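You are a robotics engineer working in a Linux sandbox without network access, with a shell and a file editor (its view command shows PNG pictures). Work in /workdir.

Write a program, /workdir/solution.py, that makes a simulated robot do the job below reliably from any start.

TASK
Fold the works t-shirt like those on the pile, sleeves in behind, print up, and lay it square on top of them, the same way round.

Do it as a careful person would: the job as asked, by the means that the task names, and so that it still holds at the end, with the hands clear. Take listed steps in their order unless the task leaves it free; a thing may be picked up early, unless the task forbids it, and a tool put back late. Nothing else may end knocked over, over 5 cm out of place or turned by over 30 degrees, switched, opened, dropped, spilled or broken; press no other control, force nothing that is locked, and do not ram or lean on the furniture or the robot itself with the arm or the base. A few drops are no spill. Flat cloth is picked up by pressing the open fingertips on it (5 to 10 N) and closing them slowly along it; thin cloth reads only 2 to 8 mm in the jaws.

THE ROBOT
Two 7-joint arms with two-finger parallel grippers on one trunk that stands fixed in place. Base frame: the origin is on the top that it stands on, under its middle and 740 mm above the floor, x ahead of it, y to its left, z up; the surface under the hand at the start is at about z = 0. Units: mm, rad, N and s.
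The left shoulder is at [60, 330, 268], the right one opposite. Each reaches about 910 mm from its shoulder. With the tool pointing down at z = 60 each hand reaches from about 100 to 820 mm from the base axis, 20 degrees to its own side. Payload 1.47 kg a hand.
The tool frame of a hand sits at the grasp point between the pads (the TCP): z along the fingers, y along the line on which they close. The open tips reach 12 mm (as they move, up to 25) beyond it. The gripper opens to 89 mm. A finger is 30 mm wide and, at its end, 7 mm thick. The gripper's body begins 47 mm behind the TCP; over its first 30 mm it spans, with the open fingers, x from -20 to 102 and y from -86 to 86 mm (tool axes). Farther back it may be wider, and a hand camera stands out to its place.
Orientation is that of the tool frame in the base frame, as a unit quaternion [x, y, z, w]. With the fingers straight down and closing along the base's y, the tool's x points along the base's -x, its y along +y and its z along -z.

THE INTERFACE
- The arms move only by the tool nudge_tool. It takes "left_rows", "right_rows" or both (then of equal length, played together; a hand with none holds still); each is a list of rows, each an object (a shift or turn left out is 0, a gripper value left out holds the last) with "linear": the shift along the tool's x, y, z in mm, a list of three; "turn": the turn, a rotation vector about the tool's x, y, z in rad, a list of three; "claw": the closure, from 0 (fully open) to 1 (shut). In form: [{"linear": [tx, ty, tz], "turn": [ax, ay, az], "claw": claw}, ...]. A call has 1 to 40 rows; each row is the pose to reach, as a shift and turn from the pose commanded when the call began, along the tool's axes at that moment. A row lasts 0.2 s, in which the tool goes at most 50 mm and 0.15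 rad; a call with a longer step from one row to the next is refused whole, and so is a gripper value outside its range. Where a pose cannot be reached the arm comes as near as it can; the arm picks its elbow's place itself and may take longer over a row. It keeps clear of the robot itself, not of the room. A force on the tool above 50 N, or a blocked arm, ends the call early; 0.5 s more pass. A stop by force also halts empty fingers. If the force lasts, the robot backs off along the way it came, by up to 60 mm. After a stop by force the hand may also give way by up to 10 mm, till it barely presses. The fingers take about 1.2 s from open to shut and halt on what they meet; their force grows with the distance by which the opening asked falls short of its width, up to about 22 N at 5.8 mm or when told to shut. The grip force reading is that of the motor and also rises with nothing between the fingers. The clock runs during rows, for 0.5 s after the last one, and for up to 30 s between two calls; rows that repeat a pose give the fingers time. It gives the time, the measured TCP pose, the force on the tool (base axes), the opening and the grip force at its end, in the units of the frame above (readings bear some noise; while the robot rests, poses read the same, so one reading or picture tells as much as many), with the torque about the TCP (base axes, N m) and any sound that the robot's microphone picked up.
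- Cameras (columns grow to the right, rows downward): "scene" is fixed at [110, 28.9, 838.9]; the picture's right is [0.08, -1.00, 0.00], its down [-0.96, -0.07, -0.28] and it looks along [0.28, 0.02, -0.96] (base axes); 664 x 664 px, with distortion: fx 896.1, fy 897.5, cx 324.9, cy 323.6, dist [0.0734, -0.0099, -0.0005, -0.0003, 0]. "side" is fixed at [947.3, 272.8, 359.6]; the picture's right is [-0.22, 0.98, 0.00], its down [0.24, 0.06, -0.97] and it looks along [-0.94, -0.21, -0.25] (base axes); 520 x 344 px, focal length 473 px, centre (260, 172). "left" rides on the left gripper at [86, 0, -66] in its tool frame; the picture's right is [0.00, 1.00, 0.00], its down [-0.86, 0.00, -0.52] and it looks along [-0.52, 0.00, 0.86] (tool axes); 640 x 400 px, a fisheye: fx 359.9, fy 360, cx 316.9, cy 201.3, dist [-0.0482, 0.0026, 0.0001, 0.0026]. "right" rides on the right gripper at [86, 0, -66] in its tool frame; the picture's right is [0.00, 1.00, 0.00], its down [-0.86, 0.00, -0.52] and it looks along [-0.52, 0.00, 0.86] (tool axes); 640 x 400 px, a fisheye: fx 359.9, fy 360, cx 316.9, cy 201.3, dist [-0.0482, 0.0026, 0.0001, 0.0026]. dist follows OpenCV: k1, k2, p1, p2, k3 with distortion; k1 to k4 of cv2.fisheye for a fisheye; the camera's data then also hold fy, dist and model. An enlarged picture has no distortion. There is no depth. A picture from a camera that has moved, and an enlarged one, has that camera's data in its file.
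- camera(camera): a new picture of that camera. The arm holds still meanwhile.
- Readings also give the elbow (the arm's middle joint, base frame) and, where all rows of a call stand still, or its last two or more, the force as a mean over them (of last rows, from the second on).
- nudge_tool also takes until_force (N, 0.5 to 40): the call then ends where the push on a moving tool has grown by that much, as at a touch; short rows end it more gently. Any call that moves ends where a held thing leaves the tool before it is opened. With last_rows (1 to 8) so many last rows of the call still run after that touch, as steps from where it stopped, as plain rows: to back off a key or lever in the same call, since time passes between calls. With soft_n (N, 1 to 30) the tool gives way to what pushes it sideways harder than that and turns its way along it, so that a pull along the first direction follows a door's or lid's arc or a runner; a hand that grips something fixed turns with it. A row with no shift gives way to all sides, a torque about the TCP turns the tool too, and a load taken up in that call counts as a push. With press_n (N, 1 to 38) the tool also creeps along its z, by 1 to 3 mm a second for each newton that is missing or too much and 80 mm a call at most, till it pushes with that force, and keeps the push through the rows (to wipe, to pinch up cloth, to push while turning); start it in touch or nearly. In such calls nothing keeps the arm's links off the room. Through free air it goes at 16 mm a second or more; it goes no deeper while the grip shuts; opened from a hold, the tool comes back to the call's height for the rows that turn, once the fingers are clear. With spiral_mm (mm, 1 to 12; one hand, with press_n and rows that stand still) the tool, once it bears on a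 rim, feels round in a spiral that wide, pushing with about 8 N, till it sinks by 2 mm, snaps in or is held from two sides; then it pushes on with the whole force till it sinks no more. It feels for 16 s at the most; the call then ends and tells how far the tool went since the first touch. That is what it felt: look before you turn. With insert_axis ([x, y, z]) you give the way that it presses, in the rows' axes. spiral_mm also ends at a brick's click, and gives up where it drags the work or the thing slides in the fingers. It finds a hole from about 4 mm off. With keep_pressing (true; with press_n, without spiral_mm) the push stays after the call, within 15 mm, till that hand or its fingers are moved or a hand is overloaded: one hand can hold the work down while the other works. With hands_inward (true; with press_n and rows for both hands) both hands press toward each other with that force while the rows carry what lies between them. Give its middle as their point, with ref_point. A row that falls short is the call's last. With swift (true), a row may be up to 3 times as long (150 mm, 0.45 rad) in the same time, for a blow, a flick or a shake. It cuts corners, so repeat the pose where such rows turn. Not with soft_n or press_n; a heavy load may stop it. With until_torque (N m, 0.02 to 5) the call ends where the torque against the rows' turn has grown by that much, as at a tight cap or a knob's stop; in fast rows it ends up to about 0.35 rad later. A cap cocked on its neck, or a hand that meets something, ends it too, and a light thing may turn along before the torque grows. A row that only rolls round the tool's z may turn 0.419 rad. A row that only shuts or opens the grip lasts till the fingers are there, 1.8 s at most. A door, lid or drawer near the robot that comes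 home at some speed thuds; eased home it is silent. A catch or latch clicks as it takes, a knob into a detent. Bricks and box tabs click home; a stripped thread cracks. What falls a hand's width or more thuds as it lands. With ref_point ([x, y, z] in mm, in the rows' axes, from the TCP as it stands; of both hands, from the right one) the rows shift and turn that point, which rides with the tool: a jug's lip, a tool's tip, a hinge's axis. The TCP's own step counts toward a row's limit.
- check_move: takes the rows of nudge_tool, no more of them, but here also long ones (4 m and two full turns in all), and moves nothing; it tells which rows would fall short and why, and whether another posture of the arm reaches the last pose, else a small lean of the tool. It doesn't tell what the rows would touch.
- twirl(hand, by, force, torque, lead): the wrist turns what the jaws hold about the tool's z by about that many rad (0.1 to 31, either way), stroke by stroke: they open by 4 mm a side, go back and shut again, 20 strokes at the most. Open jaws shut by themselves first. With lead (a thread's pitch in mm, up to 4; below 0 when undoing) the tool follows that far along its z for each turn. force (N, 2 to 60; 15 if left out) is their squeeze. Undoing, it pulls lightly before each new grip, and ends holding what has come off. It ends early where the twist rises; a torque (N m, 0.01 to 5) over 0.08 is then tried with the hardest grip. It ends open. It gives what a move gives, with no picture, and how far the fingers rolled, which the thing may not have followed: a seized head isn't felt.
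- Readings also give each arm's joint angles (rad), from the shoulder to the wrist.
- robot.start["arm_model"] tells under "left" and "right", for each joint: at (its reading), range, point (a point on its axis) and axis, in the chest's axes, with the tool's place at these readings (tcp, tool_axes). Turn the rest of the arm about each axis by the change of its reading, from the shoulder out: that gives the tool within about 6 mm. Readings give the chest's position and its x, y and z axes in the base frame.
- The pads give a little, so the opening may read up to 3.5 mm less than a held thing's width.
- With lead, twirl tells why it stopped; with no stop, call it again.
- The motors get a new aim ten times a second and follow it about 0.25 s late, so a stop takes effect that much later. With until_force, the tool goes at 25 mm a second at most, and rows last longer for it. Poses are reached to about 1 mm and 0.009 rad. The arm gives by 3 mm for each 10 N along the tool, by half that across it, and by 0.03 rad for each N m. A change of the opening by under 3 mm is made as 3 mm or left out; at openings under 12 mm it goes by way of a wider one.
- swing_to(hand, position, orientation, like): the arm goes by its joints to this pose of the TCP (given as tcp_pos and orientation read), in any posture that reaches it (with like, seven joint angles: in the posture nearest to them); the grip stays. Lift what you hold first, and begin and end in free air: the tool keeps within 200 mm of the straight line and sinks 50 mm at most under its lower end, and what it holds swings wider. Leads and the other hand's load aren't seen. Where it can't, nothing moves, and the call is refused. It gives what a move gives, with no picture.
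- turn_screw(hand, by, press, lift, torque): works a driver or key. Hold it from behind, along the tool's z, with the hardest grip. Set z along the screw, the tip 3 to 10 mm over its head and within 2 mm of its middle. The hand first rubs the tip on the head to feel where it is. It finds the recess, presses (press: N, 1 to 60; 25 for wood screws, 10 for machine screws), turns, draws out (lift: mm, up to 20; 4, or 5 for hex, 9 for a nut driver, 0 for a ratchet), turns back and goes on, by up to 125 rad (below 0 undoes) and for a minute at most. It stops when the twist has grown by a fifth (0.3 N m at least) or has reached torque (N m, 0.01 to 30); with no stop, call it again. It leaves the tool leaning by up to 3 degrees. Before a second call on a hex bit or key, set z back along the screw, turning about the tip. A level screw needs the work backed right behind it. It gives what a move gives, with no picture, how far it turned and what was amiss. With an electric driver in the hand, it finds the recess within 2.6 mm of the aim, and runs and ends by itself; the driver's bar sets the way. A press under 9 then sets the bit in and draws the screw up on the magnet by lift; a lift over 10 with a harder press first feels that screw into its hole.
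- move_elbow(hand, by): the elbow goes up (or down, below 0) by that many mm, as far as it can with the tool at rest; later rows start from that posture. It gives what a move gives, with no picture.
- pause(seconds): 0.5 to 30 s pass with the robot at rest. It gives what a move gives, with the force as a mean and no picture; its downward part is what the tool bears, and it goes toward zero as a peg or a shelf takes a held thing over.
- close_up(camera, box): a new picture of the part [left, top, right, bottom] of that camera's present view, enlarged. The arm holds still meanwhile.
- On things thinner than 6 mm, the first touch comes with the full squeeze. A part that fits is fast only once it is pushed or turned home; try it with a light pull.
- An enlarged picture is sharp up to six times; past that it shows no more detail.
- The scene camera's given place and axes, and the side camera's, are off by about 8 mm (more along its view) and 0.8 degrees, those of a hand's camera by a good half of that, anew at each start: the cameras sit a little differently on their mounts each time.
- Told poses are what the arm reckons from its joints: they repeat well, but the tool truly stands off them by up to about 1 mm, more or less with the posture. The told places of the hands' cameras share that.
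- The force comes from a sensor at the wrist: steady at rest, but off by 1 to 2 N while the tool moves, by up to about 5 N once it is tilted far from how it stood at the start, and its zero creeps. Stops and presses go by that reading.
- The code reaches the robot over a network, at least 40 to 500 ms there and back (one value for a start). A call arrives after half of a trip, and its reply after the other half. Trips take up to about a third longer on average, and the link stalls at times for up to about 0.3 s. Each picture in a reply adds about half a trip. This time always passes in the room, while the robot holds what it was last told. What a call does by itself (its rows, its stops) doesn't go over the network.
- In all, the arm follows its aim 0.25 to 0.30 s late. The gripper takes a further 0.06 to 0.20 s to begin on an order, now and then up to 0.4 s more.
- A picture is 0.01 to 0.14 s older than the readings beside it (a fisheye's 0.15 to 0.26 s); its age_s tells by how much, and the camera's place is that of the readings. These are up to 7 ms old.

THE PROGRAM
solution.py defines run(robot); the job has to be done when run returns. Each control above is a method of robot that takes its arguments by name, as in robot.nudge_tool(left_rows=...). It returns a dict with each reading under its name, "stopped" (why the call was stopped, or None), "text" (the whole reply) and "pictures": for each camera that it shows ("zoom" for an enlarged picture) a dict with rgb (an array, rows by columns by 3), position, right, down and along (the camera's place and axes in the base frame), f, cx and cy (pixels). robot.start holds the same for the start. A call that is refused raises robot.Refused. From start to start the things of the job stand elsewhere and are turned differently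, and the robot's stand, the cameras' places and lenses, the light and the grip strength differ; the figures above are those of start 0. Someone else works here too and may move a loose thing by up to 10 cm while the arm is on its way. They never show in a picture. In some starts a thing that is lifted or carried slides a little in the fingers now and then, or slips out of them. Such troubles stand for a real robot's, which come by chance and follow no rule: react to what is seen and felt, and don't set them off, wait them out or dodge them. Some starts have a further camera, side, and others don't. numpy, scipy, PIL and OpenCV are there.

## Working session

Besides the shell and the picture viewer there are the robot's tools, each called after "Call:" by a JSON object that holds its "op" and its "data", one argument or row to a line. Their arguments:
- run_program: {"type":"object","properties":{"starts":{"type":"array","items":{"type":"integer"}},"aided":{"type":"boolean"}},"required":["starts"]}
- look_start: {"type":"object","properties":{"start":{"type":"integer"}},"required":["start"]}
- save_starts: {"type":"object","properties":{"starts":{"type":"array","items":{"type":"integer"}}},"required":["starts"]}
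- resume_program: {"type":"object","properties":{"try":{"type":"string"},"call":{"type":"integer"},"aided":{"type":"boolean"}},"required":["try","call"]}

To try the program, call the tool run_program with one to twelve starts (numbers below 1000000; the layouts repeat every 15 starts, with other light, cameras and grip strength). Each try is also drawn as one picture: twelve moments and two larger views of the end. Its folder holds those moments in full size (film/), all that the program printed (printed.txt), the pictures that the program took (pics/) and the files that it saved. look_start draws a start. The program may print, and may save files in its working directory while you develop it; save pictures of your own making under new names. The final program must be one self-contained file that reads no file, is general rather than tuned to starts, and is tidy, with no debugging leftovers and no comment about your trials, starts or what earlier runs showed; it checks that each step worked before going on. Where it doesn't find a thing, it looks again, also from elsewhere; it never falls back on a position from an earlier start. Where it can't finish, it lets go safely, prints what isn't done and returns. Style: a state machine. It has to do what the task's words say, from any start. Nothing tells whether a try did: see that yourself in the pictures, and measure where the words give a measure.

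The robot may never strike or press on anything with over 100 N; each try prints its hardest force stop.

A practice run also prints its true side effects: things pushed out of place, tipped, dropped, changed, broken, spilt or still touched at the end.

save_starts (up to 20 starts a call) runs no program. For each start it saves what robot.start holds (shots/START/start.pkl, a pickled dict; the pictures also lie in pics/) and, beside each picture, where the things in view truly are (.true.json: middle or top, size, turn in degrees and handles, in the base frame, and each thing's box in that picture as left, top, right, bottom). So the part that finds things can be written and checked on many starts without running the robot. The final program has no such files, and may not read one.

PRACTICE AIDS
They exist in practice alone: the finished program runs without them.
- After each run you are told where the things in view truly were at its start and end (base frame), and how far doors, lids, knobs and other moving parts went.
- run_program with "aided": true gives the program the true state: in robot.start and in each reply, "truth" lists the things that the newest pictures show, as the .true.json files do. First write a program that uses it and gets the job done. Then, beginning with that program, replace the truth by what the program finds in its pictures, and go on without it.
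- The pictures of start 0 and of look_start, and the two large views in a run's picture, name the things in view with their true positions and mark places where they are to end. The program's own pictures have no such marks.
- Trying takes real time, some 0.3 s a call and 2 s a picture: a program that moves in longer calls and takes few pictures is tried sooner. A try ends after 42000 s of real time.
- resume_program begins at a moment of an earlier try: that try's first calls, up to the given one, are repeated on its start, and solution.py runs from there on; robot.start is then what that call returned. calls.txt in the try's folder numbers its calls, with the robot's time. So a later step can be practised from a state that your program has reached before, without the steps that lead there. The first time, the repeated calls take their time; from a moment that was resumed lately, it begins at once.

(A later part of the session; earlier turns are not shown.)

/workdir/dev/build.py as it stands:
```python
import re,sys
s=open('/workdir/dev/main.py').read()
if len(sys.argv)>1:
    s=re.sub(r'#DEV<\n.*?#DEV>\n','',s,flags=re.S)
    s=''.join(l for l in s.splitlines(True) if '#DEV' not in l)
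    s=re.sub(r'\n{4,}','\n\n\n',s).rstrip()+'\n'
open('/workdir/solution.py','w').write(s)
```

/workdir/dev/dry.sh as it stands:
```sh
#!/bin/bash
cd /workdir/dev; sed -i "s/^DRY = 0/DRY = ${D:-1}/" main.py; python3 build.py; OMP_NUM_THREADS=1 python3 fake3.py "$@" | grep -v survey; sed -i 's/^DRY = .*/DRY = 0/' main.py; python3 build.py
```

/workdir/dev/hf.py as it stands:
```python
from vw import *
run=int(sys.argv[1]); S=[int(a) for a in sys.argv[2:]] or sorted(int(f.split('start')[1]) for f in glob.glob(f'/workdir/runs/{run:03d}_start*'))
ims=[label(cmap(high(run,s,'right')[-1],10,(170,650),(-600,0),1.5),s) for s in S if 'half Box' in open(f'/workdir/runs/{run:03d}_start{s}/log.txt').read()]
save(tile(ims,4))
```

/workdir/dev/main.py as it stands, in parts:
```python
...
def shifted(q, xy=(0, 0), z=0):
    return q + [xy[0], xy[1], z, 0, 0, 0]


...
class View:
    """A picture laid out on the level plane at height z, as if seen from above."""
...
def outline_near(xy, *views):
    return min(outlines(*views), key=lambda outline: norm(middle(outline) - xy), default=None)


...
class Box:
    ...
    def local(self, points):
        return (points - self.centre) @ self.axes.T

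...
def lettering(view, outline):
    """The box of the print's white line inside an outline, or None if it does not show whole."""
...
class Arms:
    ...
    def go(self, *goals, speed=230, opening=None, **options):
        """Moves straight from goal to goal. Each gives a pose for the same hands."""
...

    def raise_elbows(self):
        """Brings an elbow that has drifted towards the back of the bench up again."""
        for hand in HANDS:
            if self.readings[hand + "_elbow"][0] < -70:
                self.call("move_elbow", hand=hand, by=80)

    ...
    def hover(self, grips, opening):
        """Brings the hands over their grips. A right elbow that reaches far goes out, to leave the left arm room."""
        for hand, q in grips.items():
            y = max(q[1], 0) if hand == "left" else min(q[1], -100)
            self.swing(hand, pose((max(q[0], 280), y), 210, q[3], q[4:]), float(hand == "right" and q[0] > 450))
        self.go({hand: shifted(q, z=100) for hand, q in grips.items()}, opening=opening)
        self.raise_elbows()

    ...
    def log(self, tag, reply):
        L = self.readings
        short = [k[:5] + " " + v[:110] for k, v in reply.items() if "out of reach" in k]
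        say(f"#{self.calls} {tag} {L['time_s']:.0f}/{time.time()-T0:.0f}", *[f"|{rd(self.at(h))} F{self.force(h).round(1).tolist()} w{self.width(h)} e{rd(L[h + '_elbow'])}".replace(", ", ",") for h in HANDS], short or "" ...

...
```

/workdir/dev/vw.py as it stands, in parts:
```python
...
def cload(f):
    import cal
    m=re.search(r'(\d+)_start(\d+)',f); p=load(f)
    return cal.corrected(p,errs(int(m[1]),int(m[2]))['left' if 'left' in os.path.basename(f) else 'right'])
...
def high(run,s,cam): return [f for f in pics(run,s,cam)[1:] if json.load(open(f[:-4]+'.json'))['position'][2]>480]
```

```bash
cd /workdir; python3 - <<'E'
s=open('dev/main.py').read()
def rep(a,b):
    global s
    assert s.count(a)==1,(s.count(a),a)
    s=s.replace(a,b)
rep('''    def raise_elbows(self):''','''    def raise_elbows(self, behind_x=-70):''')
rep('''[hand + "_elbow"][0] < -70:''','''[hand + "_elbow"][0] < behind_x:''')
rep('''        self.go({hand: shifted(q, z=100) for hand, q in grips.items()}, opening=opening)
''','''        self.raise_elbows(-20)
        self.go({hand: shifted(q, z=90) for hand, q in grips.items()}, opening=opening)
''')
open('dev/main.py','w').write(s)
E
dev/dry.sh 0 3 7 14; grep -n "^DRY" solution.py
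```

```text
== 0 ['goal Box([395, 135] -9.0 [335, 263]) 8']
== 3 ['goal Box([395, 135] -9.0 [335, 265]) 5']
== 7 ['goal Box([395, 130] -1.0 [334, 264]) -11']
== 14 ['goal Box([395, 130] 2.2 [333, 263]) -10']
  lay_on_pile#29 {arms: 7}
  lay_on_pile#30 {arms: 20}
48:DRY = 0
```

Call:
{"op": "run_program", "data": {
  "starts": [45,46,47,48,49,50,52,53,55,57,58,59]
}}

```text
start 45: the program ran to its end; ended at 130 s after 66 calls; force stops 0; side effects: none; picture: runs/022_start45/film.png
truly, at the start (base frame, mm): blue works t-shirt middle [329.0, 128.0, 12.0], its own corners (two of the hem, then the upper outer ends) [[611.0, -99.0, 10.0], [572.0, 330.0, 2.0], [193.0, 444.0, 7.0], [191.0, -84.0, 40.0]], the middle of its top edge [181.0, 147.0, 2.0], 56% lying open; folded works t-shirt middle [397.0, 670.0, 29.0], turned 82.0 degrees; folded works t-shirt middle [382.0, 682.0, 9.0], turned 80.0 degrees
truly, at the end (base frame, mm): blue works t-shirt middle [416.0, 676.0, 52.0], its own corners (two of the hem, then the upper outer ends) [[310.0, 675.0, 46.0], [320.0, 746.0, 45.0], [346.0, 655.0, 60.0], [347.0, 728.0, 40.0]], the middle of its top edge [233.0, 694.0, 41.0], 30% lying open; yellow hex key middle [330.0, -780.0, 45.0], turned 90.0 degrees; folded works t-shirt middle [400.0, 675.0, 29.0], turned 84.0 degrees; folded works t-shirt middle [384.0, 686.0, 9.0], turned 82.0 degrees
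Done: the shirt lies folded on the pile.

start 46: the program ran to its end; ended at 125 s after 70 calls; force stops 0; side effects: none; picture: runs/022_start46/film.png
truly, at the start (base frame, mm): blue works t-shirt middle [327.0, 36.0, 12.0], its own corners (two of the hem, then the upper outer ends) [[621.0, -176.0, 10.0], [561.0, 250.0, 2.0], [176.0, 345.0, 7.0], [201.0, -183.0, 40.0]], the middle of its top edge [179.0, 47.0, 2.0], 56% lying open; folded works t-shirt middle [350.0, 607.0, 29.0], turned 75.0 degrees; folded works t-shirt middle [338.0, 612.0, 9.0], turned 72.0 degrees
truly, at the end (base frame, mm): blue works t-shirt middle [363.0, 602.0, 51.0], its own corners (two of the hem, then the upper outer ends) [[243.0, 607.0, 47.0], [245.0, 685.0, 42.0], [291.0, 600.0, 55.0], [301.0, 664.0, 40.0]], the middle of its top edge [197.0, 648.0, 41.0], 29% lying open; folded works t-shirt middle [364.0, 602.0, 29.0], turned 77.0 degrees; folded works t-shirt middle [351.0, 605.0, 9.0], turned 74.0 degrees; yellow hex key middle [330.0, -830.0, 45.0], turned 90.0 degrees
Done: the shirt lies folded on the pile.

start 47: the program ran to its end; ended at 157 s after 70 calls; force stops 0; side effects: none; picture: runs/022_start47/film.png
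truly, at the start (base frame, mm): blue works t-shirt middle [319.0, 43.0, 12.0], its own corners (two of the hem, then the upper outer ends) [[592.0, -194.0, 10.0], [571.0, 235.0, 2.0], [196.0, 365.0, 7.0], [173.0, -164.0, 40.0]], the middle of its top edge [172.0, 68.0, 2.0], 56% lying open; folded works t-shirt middle [312.0, 610.0, 29.0], turned 99.0 degrees; folded works t-shirt middle [295.0, 606.0, 9.0], turned 96.0 degrees
truly, at the end (base frame, mm): blue works t-shirt middle [316.0, 617.0, 51.0], its own corners (two of the hem, then the upper outer ends) [[206.0, 568.0, 44.0], [188.0, 651.0, 44.0], [260.0, 563.0, 51.0], [249.0, 642.0, 40.0]], the middle of its top edge [149.0, 583.0, 41.0], 29% lying open; folded works t-shirt middle [311.0, 614.0, 29.0], turned 102.0 degrees; folded works t-shirt middle [296.0, 608.0, 9.0], turned 99.0 degrees; yellow hex key middle [330.0, -830.0, 45.0], turned 90.0 degrees
Done: the shirt lies folded on the pile.

start 48: the program ran to its end; ended at 138 s after 75 calls; force stops 0; side effects: none; picture: runs/022_start48/film.png
truly, at the start (base frame, mm): blue works t-shirt middle [308.0, -146.0, 12.0], its own corners (two of the hem, then the upper outer ends) [[613.0, -341.0, 10.0], [528.0, 81.0, 2.0], [139.0, 154.0, 7.0], [194.0, -372.0, 40.0]], the middle of its top edge [159.0, -143.0, 2.0], 56% lying open; folded works t-shirt middle [366.0, 401.0, 29.0], turned 98.0 degrees; folded works t-shirt middle [349.0, 399.0, 9.0], turned 95.0 degrees
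truly, at the end (base frame, mm): blue works t-shirt middle [294.0, -370.0, 31.0], its own corners (two of the hem, then the upper outer ends) [[411.0, -440.0, 4.0], [275.0, -566.0, 3.0], [258.0, -361.0, 1.0], [257.0, -368.0, 30.0]], the middle of its top edge [247.0, -299.0, 6.0], 18% lying open; folded works t-shirt middle [366.0, 401.0, 29.0], turned 98.0 degrees; folded works t-shirt middle [349.0, 399.0, 9.0], turned 95.0 degrees
In fold_across: a move ended early (stopped in row 1 (left hand): the held thing left the tool; the commanded pose is now the measured one).
In survey: a move was refused (it found no way there; nothing moved).
In survey: a move was refused (it found no way there; nothing moved).
In survey: a move was refused (it found no way there; nothing moved).
Not done: the shirt is not folded and on the pile

start 49: the program ran to its end; ended at 140 s after 68 calls; force stops 0; side effects: none; picture: runs/022_start49/film.png
truly, at the start (base frame, mm): blue works t-shirt middle [333.0, 86.0, 12.0], its own corners (two of the hem, then the upper outer ends) [[620.0, -135.0, 10.0], [573.0, 292.0, 2.0], [192.0, 400.0, 7.0], [199.0, -129.0, 40.0]], the middle of its top edge [185.0, 102.0, 2.0], 57% lying open; folded works t-shirt middle [335.0, 588.0, 29.0], turned 88.0 degrees; folded works t-shirt middle [318.0, 599.0, 9.0], turned 86.0 degrees
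truly, at the end (base frame, mm): blue works t-shirt middle [360.0, 595.0, 51.0], its own corners (two of the hem, then the upper outer ends) [[264.0, 573.0, 51.0], [255.0, 650.0, 45.0], [276.0, 554.0, 55.0], [304.0, 637.0, 40.0]], the middle of its top edge [174.0, 595.0, 41.0], 30% lying open; folded works t-shirt middle [345.0, 593.0, 29.0], turned 90.0 degrees; folded works t-shirt middle [328.0, 597.0, 9.0], turned 88.0 degrees; yellow hex key middle [330.0, -830.0, 45.0], turned 90.0 degrees
Done: the shirt lies folded on the pile.

start 50: the program ran to its end; ended at 123 s after 68 calls; force stops 0; side effects: none; picture: runs/022_start50/film.png
truly, at the start (base frame, mm): blue works t-shirt middle [345.0, 78.0, 12.0], its own corners (two of the hem, then the upper outer ends) [[637.0, -137.0, 10.0], [580.0, 289.0, 2.0], [197.0, 388.0, 7.0], [216.0, -137.0, 40.0]], the middle of its top edge [197.0, 90.0, 2.0], 57% lying open
truly, at the end (base frame, mm): blue works t-shirt middle [381.0, 636.0, 51.0], its own corners (two of the hem, then the upper outer ends) [[282.0, 618.0, 50.0], [260.0, 679.0, 45.0], [298.0, 595.0, 56.0], [312.0, 686.0, 41.0]], the middle of its top edge [210.0, 630.0, 41.0], 29% lying open; folded works t-shirt middle [347.0, 637.0, 9.0], turned 88.0 degrees; yellow hex key middle [330.0, -830.0, 45.0], turned 90.0 degrees
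Done: the shirt lies folded on the pile.

start 52: the program ran to its end; ended at 145 s after 68 calls; force stops 0; side effects: none; picture: runs/022_start52/film.png
truly, at the start (base frame, mm): blue works t-shirt middle [320.0, -158.0, 12.0], its own corners (two of the hem, then the upper outer ends) [[641.0, -324.0, 10.0], [519.0, 88.0, 2.0], [125.0, 126.0, 7.0], [226.0, -393.0, 41.0]], the middle of its top edge [172.0, -168.0, 2.0], 56% lying open; folded works t-shirt middle [405.0, 429.0, 29.0], turned 107.0 degrees; folded works t-shirt middle [390.0, 432.0, 9.0], turned 104.0 degrees
truly, at the end (base frame, mm): blue works t-shirt middle [402.0, 432.0, 52.0], its own corners (two of the hem, then the upper outer ends) [[300.0, 379.0, 47.0], [256.0, 438.0, 47.0], [351.0, 374.0, 59.0], [340.0, 463.0, 40.0]], the middle of its top edge [242.0, 376.0, 41.0], 29% lying open; folded works t-shirt middle [395.0, 429.0, 29.0], turned 109.0 degrees; folded works t-shirt middle [381.0, 430.0, 9.0], turned 107.0 degrees
Done: the shirt lies folded on the pile.

start 53: the program ran to its end; ended at 145 s after 71 calls; force stops 0; side effects: none; picture: runs/022_start53/film.png
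truly, at the start (base frame, mm): blue works t-shirt middle [348.0, 75.0, 12.0], its own corners (two of the hem, then the upper outer ends) [[635.0, -146.0, 10.0], [588.0, 281.0, 2.0], [207.0, 389.0, 7.0], [215.0, -140.0, 40.0]], the middle of its top edge [200.0, 91.0, 2.0], 57% lying open; folded works t-shirt middle [361.0, 620.0, 29.0], turned 73.0 degrees; folded works t-shirt middle [350.0, 623.0, 9.0], turned 71.0 degrees
truly, at the end (base frame, mm): blue works t-shirt middle [377.0, 621.0, 52.0], its own corners (two of the hem, then the upper outer ends) [[249.0, 645.0, 45.0], [311.0, 708.0, 49.0], [335.0, 603.0, 51.0], [318.0, 677.0, 40.0]], the middle of its top edge [210.0, 666.0, 41.0], 29% lying open; folded works t-shirt middle [372.0, 620.0, 29.0], turned 76.0 degrees; folded works t-shirt middle [360.0, 623.0, 9.0], turned 73.0 degrees; yellow hex key middle [330.0, -830.0, 45.0], turned 90.0 degrees
Done: the shirt lies folded on the pile.

start 55: the program ran to its end; ended at 134 s after 70 calls; force stops 0; side effects: none; picture: runs/022_start55/film.png
truly, at the start (base frame, mm): blue works t-shirt middle [342.0, -59.0, 12.0], its own corners (two of the hem, then the upper outer ends) [[631.0, -277.0, 10.0], [581.0, 150.0, 2.0], [199.0, 254.0, 8.0], [211.0, -277.0, 41.0]], the middle of its top edge [196.0, -43.0, 2.0], 57% lying open
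truly, at the end (base frame, mm): blue works t-shirt middle [377.0, 481.0, 51.0], its own corners (two of the hem, then the upper outer ends) [[281.0, 494.0, 45.0], [281.0, 562.0, 55.0], [293.0, 459.0, 48.0], [316.0, 532.0, 40.0]], the middle of its top edge [204.0, 503.0, 51.0], 29% lying open; folded works t-shirt middle [366.0, 482.0, 29.0], turned 80.0 degrees; folded works t-shirt middle [351.0, 489.0, 9.0], turned 78.0 degrees
Done: the shirt lies folded on the pile.

start 57: the program ran to its end; ended at 135 s after 67 calls; force stops 0; side effects: none; picture: runs/022_start57/film.png
truly, at the start (base frame, mm): blue works t-shirt middle [309.0, -99.0, 12.0], its own corners (two of the hem, then the upper outer ends) [[618.0, -289.0, 10.0], [526.0, 132.0, 2.0], [136.0, 198.0, 7.0], [199.0, -327.0, 40.0]], the middle of its top edge [161.0, -99.0, 2.0], 57% lying open
truly, at the end (base frame, mm): blue works t-shirt middle [376.0, 453.0, 51.0], its own corners (two of the hem, then the upper outer ends) [[286.0, 416.0, 44.0], [265.0, 492.0, 45.0], [279.0, 406.0, 54.0], [307.0, 487.0, 40.0]], the middle of its top edge [211.0, 446.0, 41.0], 29% lying open; folded works t-shirt middle [359.0, 452.0, 29.0], turned 92.0 degrees; folded works t-shirt middle [343.0, 453.0, 9.0], turned 90.0 degrees
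Done: the shirt lies folded on the pile.

start 58: the program ran to its end; ended at 140 s after 67 calls; force stops 0; side effects: none; picture: runs/022_start58/film.png
truly, at the start (base frame, mm): blue works t-shirt middle [317.0, 69.0, 12.0], its own corners (two of the hem, then the upper outer ends) [[583.0, -176.0, 10.0], [574.0, 253.0, 2.0], [204.0, 394.0, 7.0], [165.0, -133.0, 40.0]], the middle of its top edge [171.0, 98.0, 2.0], 57% lying open; folded works t-shirt middle [328.0, 576.0, 29.0], turned 85.0 degrees; folded works t-shirt middle [312.0, 591.0, 9.0], turned 82.0 degrees
truly, at the end (base frame, mm): blue works t-shirt middle [343.0, 581.0, 51.0], its own corners (two of the hem, then the upper outer ends) [[218.0, 563.0, 49.0], [223.0, 632.0, 52.0], [268.0, 543.0, 51.0], [288.0, 623.0, 40.0]], the middle of its top edge [171.0, 582.0, 41.0], 29% lying open; folded works t-shirt middle [336.0, 580.0, 29.0], turned 87.0 degrees; folded works t-shirt middle [320.0, 589.0, 9.0], turned 85.0 degrees; yellow hex key middle [330.0, -830.0, 45.0], turned 90.0 degrees
Done: the shirt lies folded on the pile.

start 59: the program ran to its end; ended at 139 s after 72 calls; force stops 0; side effects: none; picture: runs/022_start59/film.png
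truly, at the start (base frame, mm): blue works t-shirt middle [332.0, 46.0, 12.0], its own corners (two of the hem, then the upper outer ends) [[632.0, -156.0, 10.0], [558.0, 267.0, 2.0], [171.0, 351.0, 7.0], [212.0, -177.0, 40.0]], the middle of its top edge [183.0, 53.0, 2.0], 56% lying open; folded works t-shirt middle [377.0, 639.0, 29.0], turned 110.0 degrees; folded works t-shirt middle [363.0, 644.0, 9.0], turned 108.0 degrees
truly, at the end (base frame, mm): blue works t-shirt middle [369.0, 646.0, 53.0], its own corners (two of the hem, then the upper outer ends) [[274.0, 569.0, 47.0], [252.0, 664.0, 62.0], [313.0, 590.0, 60.0], [288.0, 635.0, 40.0]], the middle of its top edge [224.0, 584.0, 41.0], 29% lying open; folded works t-shirt middle [362.0, 640.0, 29.0], turned 112.0 degrees; folded works t-shirt middle [349.0, 644.0, 9.0], turned 111.0 degrees; yellow hex key middle [330.0, -830.0, 45.0], turned 90.0 degrees
Done: the shirt lies folded on the pile.
```

```bash
cd /workdir; cp dev/main.py dev/main22.py; dev/py pk.py 22 -2 | cut -c1-150; cp pics/v.png pics/pk22.png; dev/py hf.py 22; cp pics/v.png pics/hf22.png; sed -n '/== take_shoulders/,$p' runs/022_start48/log.txt | cut -c1-250 | head -50
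```

```text
45 Box([398, 140] -5.9 [373, 285]) print Box([350, 143] -6.1 [37, 182]) [-45, -4] top 
46 Box([370, 150] -5.4 [371, 297]) print Box([322, 152] -6.0 [38, 182]) [-57, -3] top 
47 Box([387, 144] -5.7 [363, 290]) print Box([353, 149] -2.8 [60, 185]) [-43, 2] top 
49 Box([388, 135] -5.1 [374, 284]) print Box([337, 137] -4.7 [36, 182]) [-50, -2] top 
50 Box([398, 153] -6.4 [372, 284]) print Box([346, 155] -5.8 [35, 179]) [-48, -2] top 
52 Box([402, 136] 3.9 [362, 288]) print Box([362, 135] 1.9 [37, 181]) [-47, -1] top 
53 Box([380, 182] -5.7 [359, 284]) print Box([336, 180] -8.0 [35, 179]) [-52, -5] top 
55 Box([391, 130] -5.1 [363, 287]) print Box([341, 130] -6.3 [35, 176]) [-51, -3] top 
57 Box([398, 157] -6.1 [366, 288]) print Box([343, 172] -7.4 [36, 181]) [-52, 7] top 
58 Box([384, 151] -4.8 [358, 289]) print Box([340, 146] -5.7 [35, 180]) [-48, -5] top 
59 Box([411, 146] 5.2 [351, 302]) print Box([353, 155] 4.3 [35, 181]) [-57, 6] top 
== take_shoulders
grips 7 [112, 12] [150, -316]
#13 swing 25/90 |[280,14,210,187,-22,-2] F[0.3,-0.1,0.1] w88.7 e[79,309,564] |[380,-220,430,-180,14,0] F[0.2,0.1,0.0] w88.7 e[-55,-379,538]   
#14 swing 27/94 |[280,14,210,187,-22,-3] F[0.3,-0.2,0.2] w88.7 e[79,310,564] |[279,-314,210,-174,-34,-4] F[-0.5,0.0,0.3] w88.7 e[21,-333,563]   
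#15 nudge 29/99 |[132,15,117,187,-22,-3] F[0.8,0.0,-0.3] w49.9 e[41,335,565] |[173,-313,118,-173,-34,-4] F[0.0,0.0,0.2] w49.9 e[-52,-341,544]   
   displaced 0 0
   displaced 128 76
   depth 12
   depth 10
#21 nudge 32/113 |[129,14,73,186,-22,-2] F[0.0,0.2,-0.5] w49.9 e[63,305,565] |[167,-315,74,-174,-35,-4] F[-0.2,0.0,0.3] w49.9 e[-12,-336,557]   
#22 nudge 33/154 |[130,13,36,187,-22,-3] F[0.4,0.2,0.2] w49.9 e[85,275,559] |[166,-315,35,-174,-35,-4] F[0.0,0.1,0.5] w49.9 e[43,-330,565]   
#23 nudge 40/738 |[127,12,30,186,-21,-3] F[1.4,0.3,7.2] w5.9 e[87,271,559] |[163,-315,31,-174,-35,-4] F[0.0,0.3,8.4] w4.7 e[44,-330,565]   
== fold_across
#24 nudge 40/815 |[141,13,63,186,-21,-3] F[0.5,0.3,0.4] w5.6 e[72,294,563] |[168,-315,42,-174,-35,-4] F[-0.1,0.0,0.0] w4.7 e[32,-331,564] ["right row 1 (row 1: the arm would meet the robot's body; short by 23.0 mm and 0.0 rad)"]  
#25 nudge 46/1106 |[258,-100,666,180,-12,-40] F[0.4,-0.2,-0.7] w5.3 e[100,288,560] |[253,-477,661,-180,-5,-19] F[0.3,0.0,-0.5] w4.3 e[63,-335,566]   
   tension 0 0.1 378
#26 nudge 47/1153 |[259,-92,666,180,-12,-40] F[0.4,-0.7,-0.8] w5.3 e[95,293,561] |[253,-485,661,-180,-5,-19] F[0.2,0.7,-0.5] w4.3 e[63,-336,566]   
   tension 16 0.7 393
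#27 nudge 48/1202 |[259,-85,666,180,-12,-40] F[0.4,-1.8,-0.9] w5.3 e[91,298,562] |[252,-493,662,-180,-4,-19] F[0.0,1.7,-0.5] w4.3 e[65,-337,566]   
   tension 31 1.7 408
#28 nudge 49/1249 |[259,-81,666,180,-12,-40] F[0.2,-2.8,-0.4] w5.3 e[89,300,563] |[252,-497,661,-180,-4,-19] F[0.1,2.4,-0.5] w4.3 e[65,-338,566]   
   tension 40 2.6 416
#29 nudge 50/1295 |[259,-78,666,180,-12,-40] F[0.3,-2.6,-0.3] w5.3 e[88,301,563] |[252,-500,661,-180,-5,-19] F[0.1,1.9,-0.6] w4.3 e[65,-338,566]   
   tension 46 2.2 422
#30 nudge 52/1359 |[259,-73,666,180,-12,-40] F[0.4,-0.4,0.2] w0.0 e[85,304,564] |[253,-503,661,-180,-5,-19] F[0.2,-0.5,-1.1] w4.3 e[65,-339,566]  stopped in row 1 (left hand): the held thing left the tool; the commanded pose is now the measured one 
SETBACK a move ended early (stopped in row 1 (left hand): the held thing left the tool; the commanded pose is now the measured one)
#33 nudge 60/1779 |[129,11,32,186,-22,-2] F[0.6,0.3,-0.1] w0.0 e[89,271,558] |[167,-314,34,-174,-35,-4] F[0.5,-0.1,3.4] w4.3 e[40,-330,565]   
#34 nudge 62/1906 |[149,15,99,187,-22,-3] F[0.1,0.1,-0.2] w45.3 e[50,315,565] |[198,-311,95,-174,-35,-4] F[0.0,-0.1,0.0] w44.3 e[4,-333,560]   
#35 nudge 64/1939 |[190,15,200,187,-22,-3] F[0.2,0.2,0.0] w88.7 e[29,343,564] |[199,-311,96,-174,-35,-4] F[0.2,0.0,0.2] w44.3 e[5,-333,560]   
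#36 nudge 66/1947 |[190,14,200,187,-22,-3] F[0.6,0.0,0.2] w88.7 e[30,343,564] |[238,-311,200,-174,-35,-4] F[0.1,-0.2,0.0] w88.7 e[-16,-335,556]   
== survey
#37 swing 71/1965 |[380,480,450,360,-22,0] F[0.5,-0.3,0.1] w88.7 e[103,471,527] |[238,-310,200,-174,-35,-4] F[0.0,-0.2,0.2] w88.7 e[-16,-335,556]   
#39 swing 75/1980 |[380,479,450,0,-22,0] F[0.4,0.0,-0.2] w88.7 e[102,471,527] |[380,-50,450,0,-22,0] F[-0.1,-0.3,0.1] w88.7 e[162,-279,543]   
#41 swing 80/1996 |[380,479,450,0,-22,0] F[0.4,-0.1,0.1] w88.7 e[102,471,527] |[380,-221,430,180,14,0] F[0.4,-0.1,0.2] w88.7 e[-54,-378,539]   
#43 swing 85/2014 |[380,558,450,0,-22,0] F[0.2,-0.6,0.0] w88.7 e[133,518,487] |[380,-220,430,-180,14,0] F[0.4,-0.1,0.0] w88.7 e[-54,-378,539]   
#45 swing 89/2030 |[380,558,430,-180,14,0] F[0.3,-0.3,-0.3] w88.7 e[-5,303,557] |[380,-220,430,-180,14,0] F[0.4,0.1,0.0] w88.7 e[-54,-378,539]   
SETBACK a move was refused (it found no way there; nothing moved)
== survey
#50 swing 94/2051 |[380,479,450,0,-22,0] F[0.4,0.1,-0.1] w88.7 e[101,472,526] |[380,-220,430,-180,14,0] F[0.4,-0.1,-0.1] w88.7 e[-54,-378,539]   
#52 swing 99/2067 |[380,479,450,0,-22,0] F[0.5,0.0,0.1] w88.7 e[101,472,527] |[380,-50,450,-360,-22,0] F[0.3,-0.4,0.1] w88.7 e[160,-277,543]   
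#54 swing 103/2084 |[380,479,450,0,-22,0] F[0.4,0.1,0.0] w88.7 e[101,472,527] |[380,-220,430,180,14,0] F[0.3,-0.2,0.1] w88.7 e[-53,-377,539]   
#56 swing 108/2102 |[380,557,450,0,-22,0] F[0.2,-0.3,-0.2] w88.7 e[133,518,487] |[380,-220,430,-180,14,0] F[0.2,0.1,0.3] w88.7 e[-53,-377,539]   
#58 swing 113/2118 |[380,558,430,180,14,0] F[-0.2,0.1,0.0] w88.7 e[-4,303,558] |[380,-220,430,-180,14,0] F[0.3,-0.1,0.3] w88.7 e[-53,-377,539]   
SETBACK a move was refused (it found no way there; nothing moved)
== survey
#63 swing 118/2138 |[380,480,450,0,-22,0] F[0.4,-0.1,0.2] w88.7 e[102,472,526] |[380,-220,430,-180,14,0] F[0.4,-0.2,0.2] w88.7 e[-53,-377,539]   
#65 swing 123/2153 |[380,480,450,0,-22,0] F[0.3,-0.1,0.4] w88.7 e[102,472,526] |[380,-50,450,-360,-22,0] F[0.3,0.0,0.3] w88.7 e[160,-276,543]   
#67 swing 127/2170 |[380,480,450,0,-22,0] F[0.3,-0.1,0.3] w88.7 e[102,472,526] |[380,-220,430,-180,14,0] F[0.4,0.0,0.2] w88.7 e[-54,-379,539]   
#69 swing 132/2186 |[380,556,450,0,-22,0] F[0.1,-0.3,-0.2] w88.7 e[131,517,489] |[380,-220,430,-180,14,0] F[0.4,0.0,0.1] w88.7 e[-54,-379,539]   
#71 swing 137/2200 |[380,556,430,-180,14,0] F[-0.1,0.3,0.5] w88.7 e[-5,304,557] |[380,-220,430,-180,14,0] F[0.4,0.1,0.2] w88.7 e[-54,-379,539]   
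```

View /workdir/pics/pk22.png

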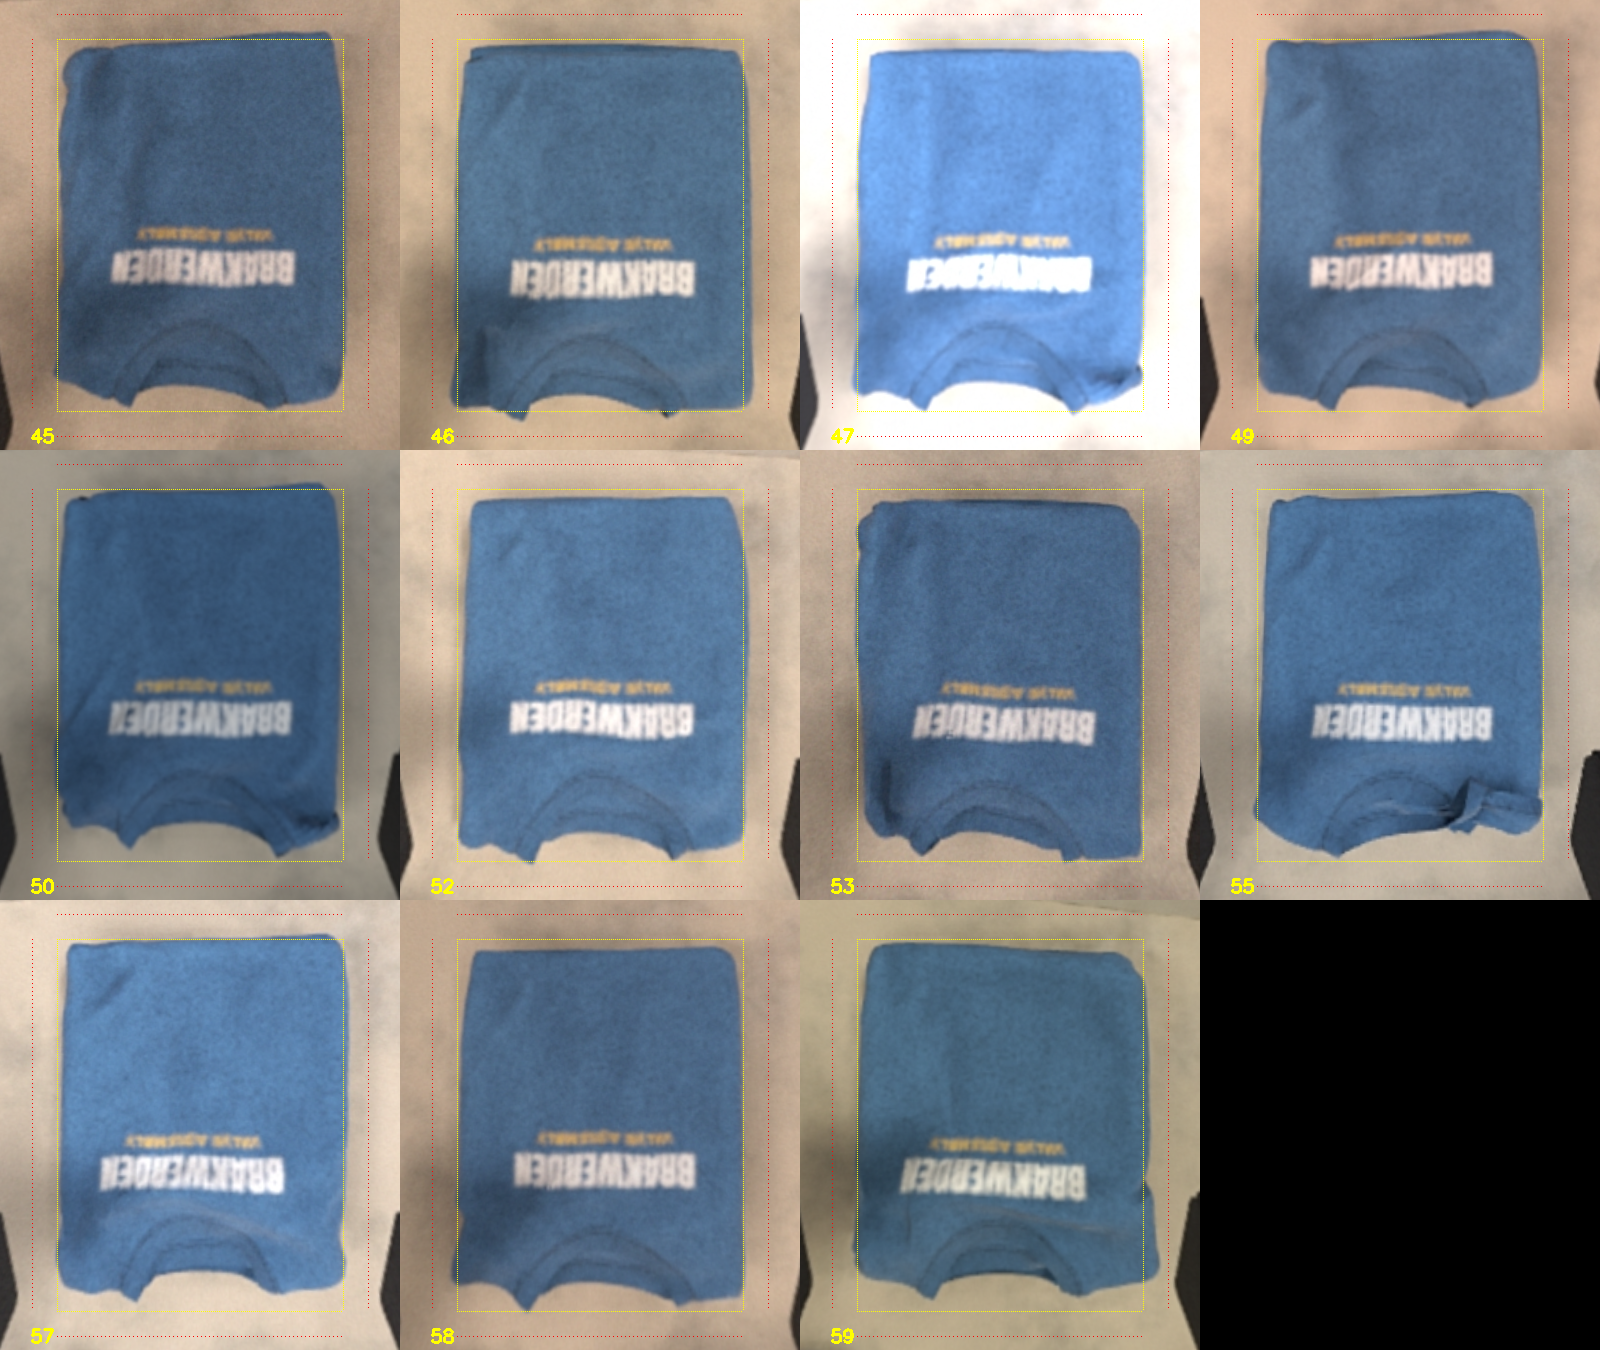

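View /workdir/runs/022_start48/film.png

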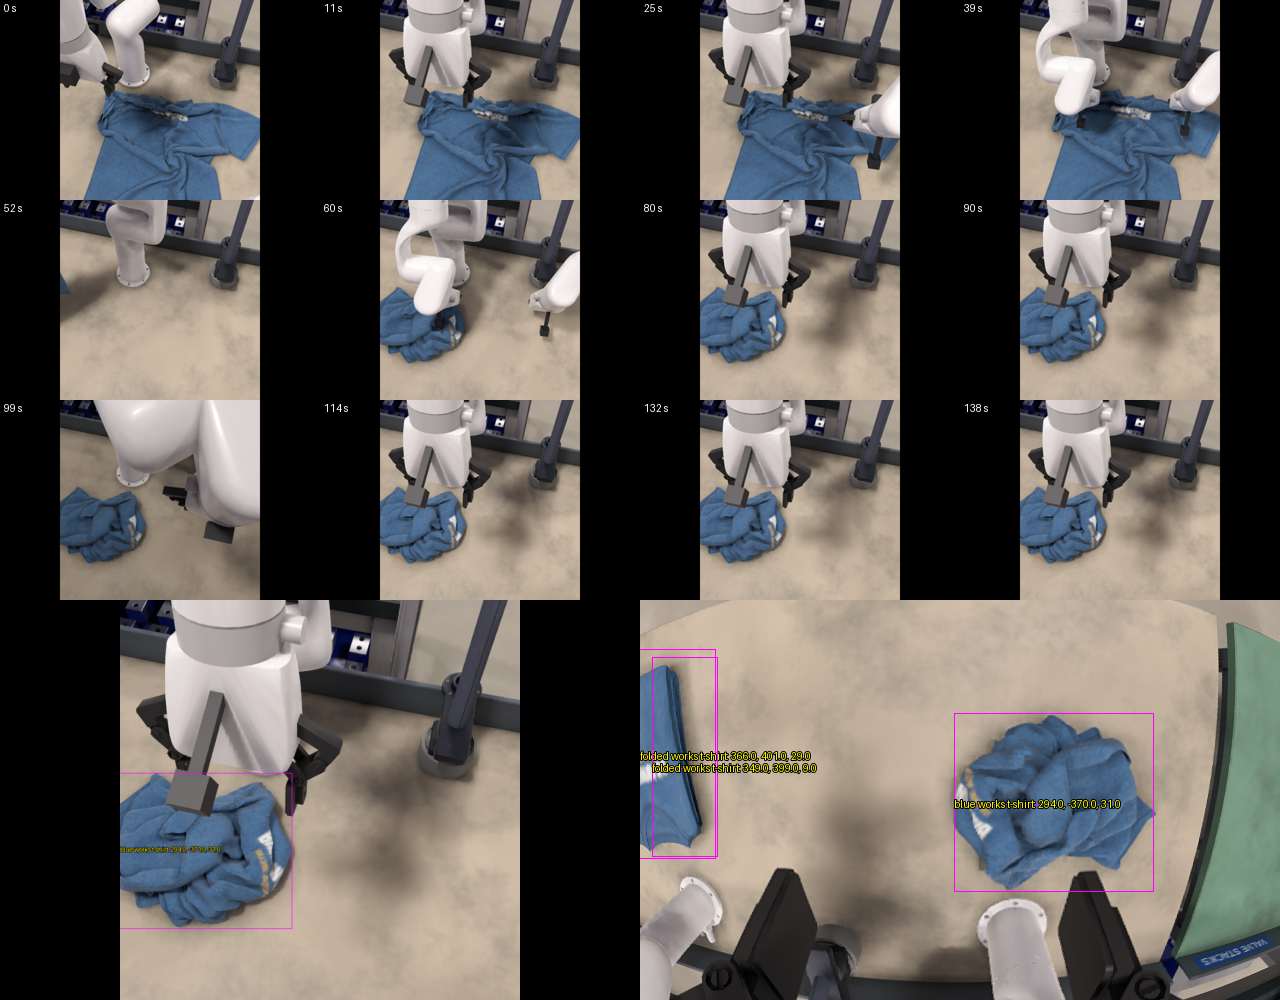

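```bash
cd /workdir; for d in runs/022_start*; do echo -n "${d##*t}: "; grep -E "^(half|side grips)|depth|tension|displaced" $d/log.txt | cut -c1-150 | tr '\n' ';' | sed 's/   */ /g;s/ tension / /g;s/displaced/D/g'; sed -n '/== fold_across/,$p' $d/log.txt | grep -m1 '^#' | grep -oE " w[0-9.]+" | tr '\n' ' '; echo; done; for d in runs/022_start*; do echo -n "${d##*t} "; grep -oE "e\[-?[0-9]+," $d/log.txt | sed 's/e\[//;s/,//' | sort -n | head -2 | tr '\n' ' '; done
```

```text
45:  D 36 0; D 70 0; depth 12; depth 6; 0 0.7 383; 15 2.1 397; 21 2.8 402;half Box([356, -298] 0.9 [34, 179]) skew -3.7 length 363 collar 6 sides [-257, 254]; D 151 0;side grips [84, 331]; D 0 2; D 0 0; D 0 0; w4.0  w4.0 
46:  D 86 0; D 18 0; depth 12; depth 6; 0 0.5 377; 16 0.9 393; 30 1.6 407; 40 2.7 416;half Box([364, -316] -0.7 [33, 188]) skew -4.8 length 361 collar 0 sides [-216, 277]; D 394 0;side grips [80, 330]; D 0 0; D 0 0; D 4 0; w3.2  w3.6 
47:  D 56 0; D 0 0; depth 12; depth 6; 0 0.6 376; 16 0.8 392; 31 1.4 407; 42 2.5 417; 48 3.0 422;half Box([361, -302] 0.4 [34, 179]) skew -2.9 length 355 collar 1 sides [-226, 262]; D 241 0;side grips [75, 323]; D 0 216; D 0 0; D 20 0; w4.4  w4.8 
48:  D 0 0; D 128 76; depth 12; depth 10; 0 0.1 378; 16 0.7 393; 31 1.7 408; 40 2.6 416; 46 2.2 422; w5.6  w4.7 
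49:  D 200 0; D 2 0; depth 12; depth 6; 0 0.7 376; 15 1.0 392; 29 2.1 405; 35 2.8 410;half Box([349, -299] -0.4 [33, 182]) skew -2.5 length 368 collar 12 sides [-269, 250]; D 65 0;side grips [94, 337]; D 0 0; D 0 0; D 0 0; w4.0  w4.0 
50:  D 0 0; D 0 0; depth 12; depth 6; 0 0.2 379; 16 0.8 395; 31 1.9 410; 38 2.9 416;half Box([354, -296] 1.6 [34, 177]) skew -1.2 length 364 collar 10 sides [-269, 261]; D 140 0;side grips [86, 335]; D 0 162; D 0 0; D 9 0; w4.0  w4.0 
52:  D 0 0; D 14 0; depth 12; depth 6; 0 0.4 377; 16 0.8 393; 31 1.6 409; 40 2.1 417; 46 2.9 423;half Box([357, -305] -1.3 [31, 180]) skew -3.6 length 355 collar 0 sides [-258, 281]; D 162 0;side grips [75, 323]; D 0 0; D 0 0; D 0 0; w4.8  w4.1 
53:  D 133 0; D 0 7; depth 12; depth 6; 0 0.1 373; 16 0.8 390; 31 1.6 405; 40 2.6 413; 46 2.5 420; 52 3.0 426;half Box([357, -300] 2.6 [34, 181]) skew -0.9 length 354 collar 4 sides [-237, 296]; D 144 0;side grips [75, 325]; D 0 0; D 0 0; D 0 0; w4.8  w4.8 
55:  D 22 0; D 133 106; depth 12; depth 6; 0 0.9 379; 14 2.2 393; 20 3.1 398;half Box([345, -299] -1.6 [32, 179]) skew -2.1 length 366 collar 7 sides [-250, 239]; D 104 11;side grips [90, 336]; D 0 0; D 0 0; D 9 0; w4.4  w5.2 
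57:  D 36 0; D 92 29; depth 12; depth 6; 0 -0.1 379; 16 0.8 395; 31 2.2 408; 37 3.2 414;half Box([351, -310] -2.2 [30, 161]) skew -3.0 length 370 collar 12 sides [-260, 290]; D 115 0;side grips [99, 339]; D 0 441; D 0 0; D 2 0; w4.0  w4.0 
58:  D 155 0; D 88 0; depth 12; depth 6; 0 0.6 371; 16 1.0 387; 29 2.0 399; 36 2.7 406;half Box([359, -300] 0.1 [32, 180]) skew -1.2 length 356 collar 4 sides [-219, 261]; D 169 0;side grips [75, 328]; D 0 0; D 0 0; D 0 0; w3.8  w4.5 
59:  D 135 0; D 0 0; depth 12; depth 6; 0 0.4 378; 16 1.1 392; 29 2.2 405; 35 2.9 410;half Box([357, -302] 3.1 [34, 181]) skew 1.8 length 367 collar 15 sides [-233, 280]; D 130 0;side grips [91, 342]; D 0 0; D 0 38; D 0 0; w4.0  w4.0 
45 -62 -59 46 -102 -90 47 -91 -83 48 -59 -55 49 -74 -74 50 -68 -64 52 -58 -55 53 -79 -78 55 -97 -88 57 -68 -67 58 -65 -62 59 -98 -88 
```

View /workdir/pics/hf22.png

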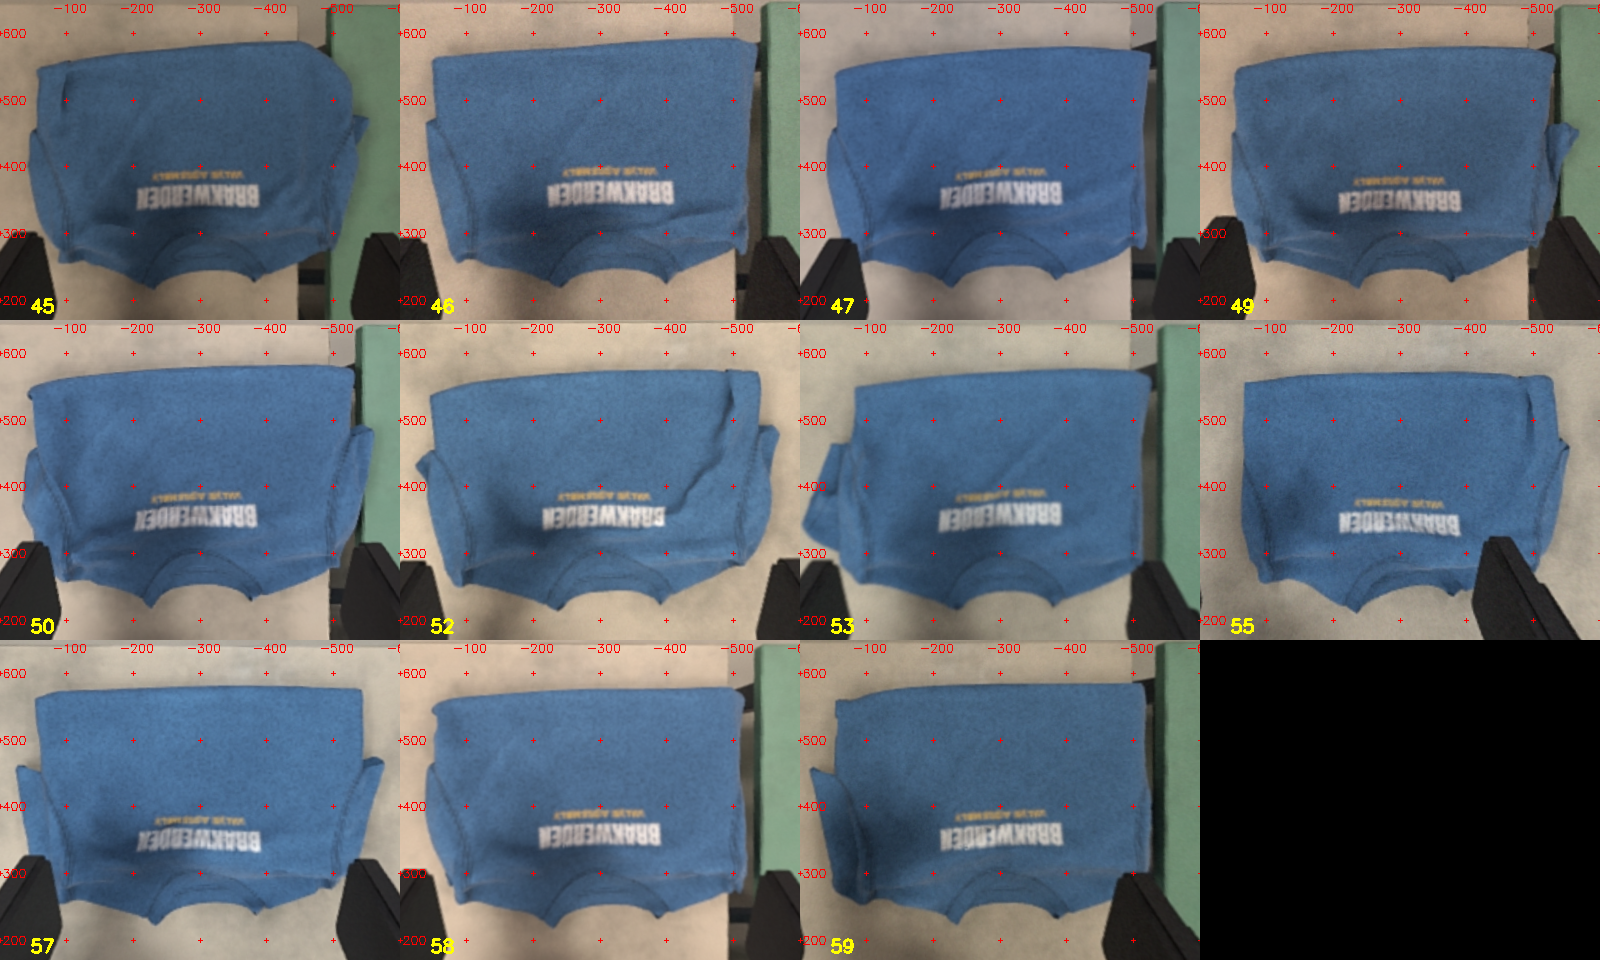

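```bash
cd /workdir; cat > /tmp/a.py <<'E'
from vw import *
import os; os.chdir('/tmp')
import main as M, ast
for s in (30,32,33,34,35,37,38,39,41,42,44):
    L=open(f'/workdir/runs/020_start{s}/log.txt').read().split('\n')
    i=[k for k,l in enumerate(L) if l.startswith('half')][0]
    t=[l for l in L[:i] if 'truth' in l][-1].split()
    C=np.array(ast.literal_eval(t[1]),float); neck=np.array(ast.literal_eval(t[2]),float)
    v=M.View(cload(high(20,s,'right')[-1]),10); o=M.outline_near(np.array([400,-300]),v); let=M.lettering(v,o)
    V,U=(let.local(o)+(141,0)).T
    on=(abs(U)<143)&(V>241); skew,length=np.polyfit(U[on],V[on],1)
    foldA=V[abs(U-143)<15].max(); foldB=V[abs(U+143)<15].max()
    c=let.local(C[:,:2])+(141,0)
    hemA=np.interp(143,c[:2,1],c[:2,0])
    print(s,'len',round(length),'A',round(foldA),'B',round(foldB),'hem corners',c[:2].round().tolist(),'hemA',round(hemA),'old',round(2*length-662),'byA',round(2*foldA-662),'lin',round(2*(length+143*skew)-662),'neck',(let.local(neck[:2])+(141,0)).round())
E
dev/py /tmp/a.py
```

```text
30 len 384 A 380 B 387 hem corners [[125.0, -132.0], [121.0, 224.0]] hemA 122 old 105 byA 99 lin 96 neck [36. -5.]
32 len 372 A 355 B 388 hem corners [[135.0, -161.0], [62.0, 197.0]] hemA 73 old 81 byA 49 lin 50 neck [20. -2.]
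33 len 381 A 369 B 393 hem corners [[148.0, -258.0], [93.0, 185.0]] hemA 98 old 99 byA 76 lin 76 neck [20. -4.]
34 len 367 A 354 B 376 hem corners [[111.0, -197.0], [101.0, 194.0]] hemA 102 old 73 byA 45 lin 50 neck [28. -5.]
35 len 369 A 354 B 378 hem corners [[200.0, -170.0], [80.0, 204.0]] hemA 99 old 76 byA 46 lin 50 neck [25. -7.]
37 len 378 A 368 B 383 hem corners [[130.0, -238.0], [114.0, 220.0]] hemA 117 old 95 byA 75 lin 78 neck [36. -3.]
38 len 376 A 368 B 385 hem corners [[124.0, -180.0], [114.0, 202.0]] hemA 115 old 90 byA 73 lin 71 neck [36.  2.]
39 len 377 A 371 B 377 hem corners [[203.0, -177.0], [108.0, 211.0]] hemA 125 old 92 byA 79 lin 85 neck [31.  2.]
41 len 364 A 351 B 377 hem corners [[105.0, -188.0], [59.0, 199.0]] hemA 66 old 66 byA 41 lin 41 neck [30. -8.]
42 len 370 A 353 B 381 hem corners [[142.0, -265.0], [107.0, 194.0]] hemA 111 old 78 byA 44 lin 47 neck [32.  2.]
44 len 368 A 363 B 366 hem corners [[164.0, -145.0], [154.0, 199.0]] hemA 156 old 73 byA 63 lin 70 neck [37.  4.]
```

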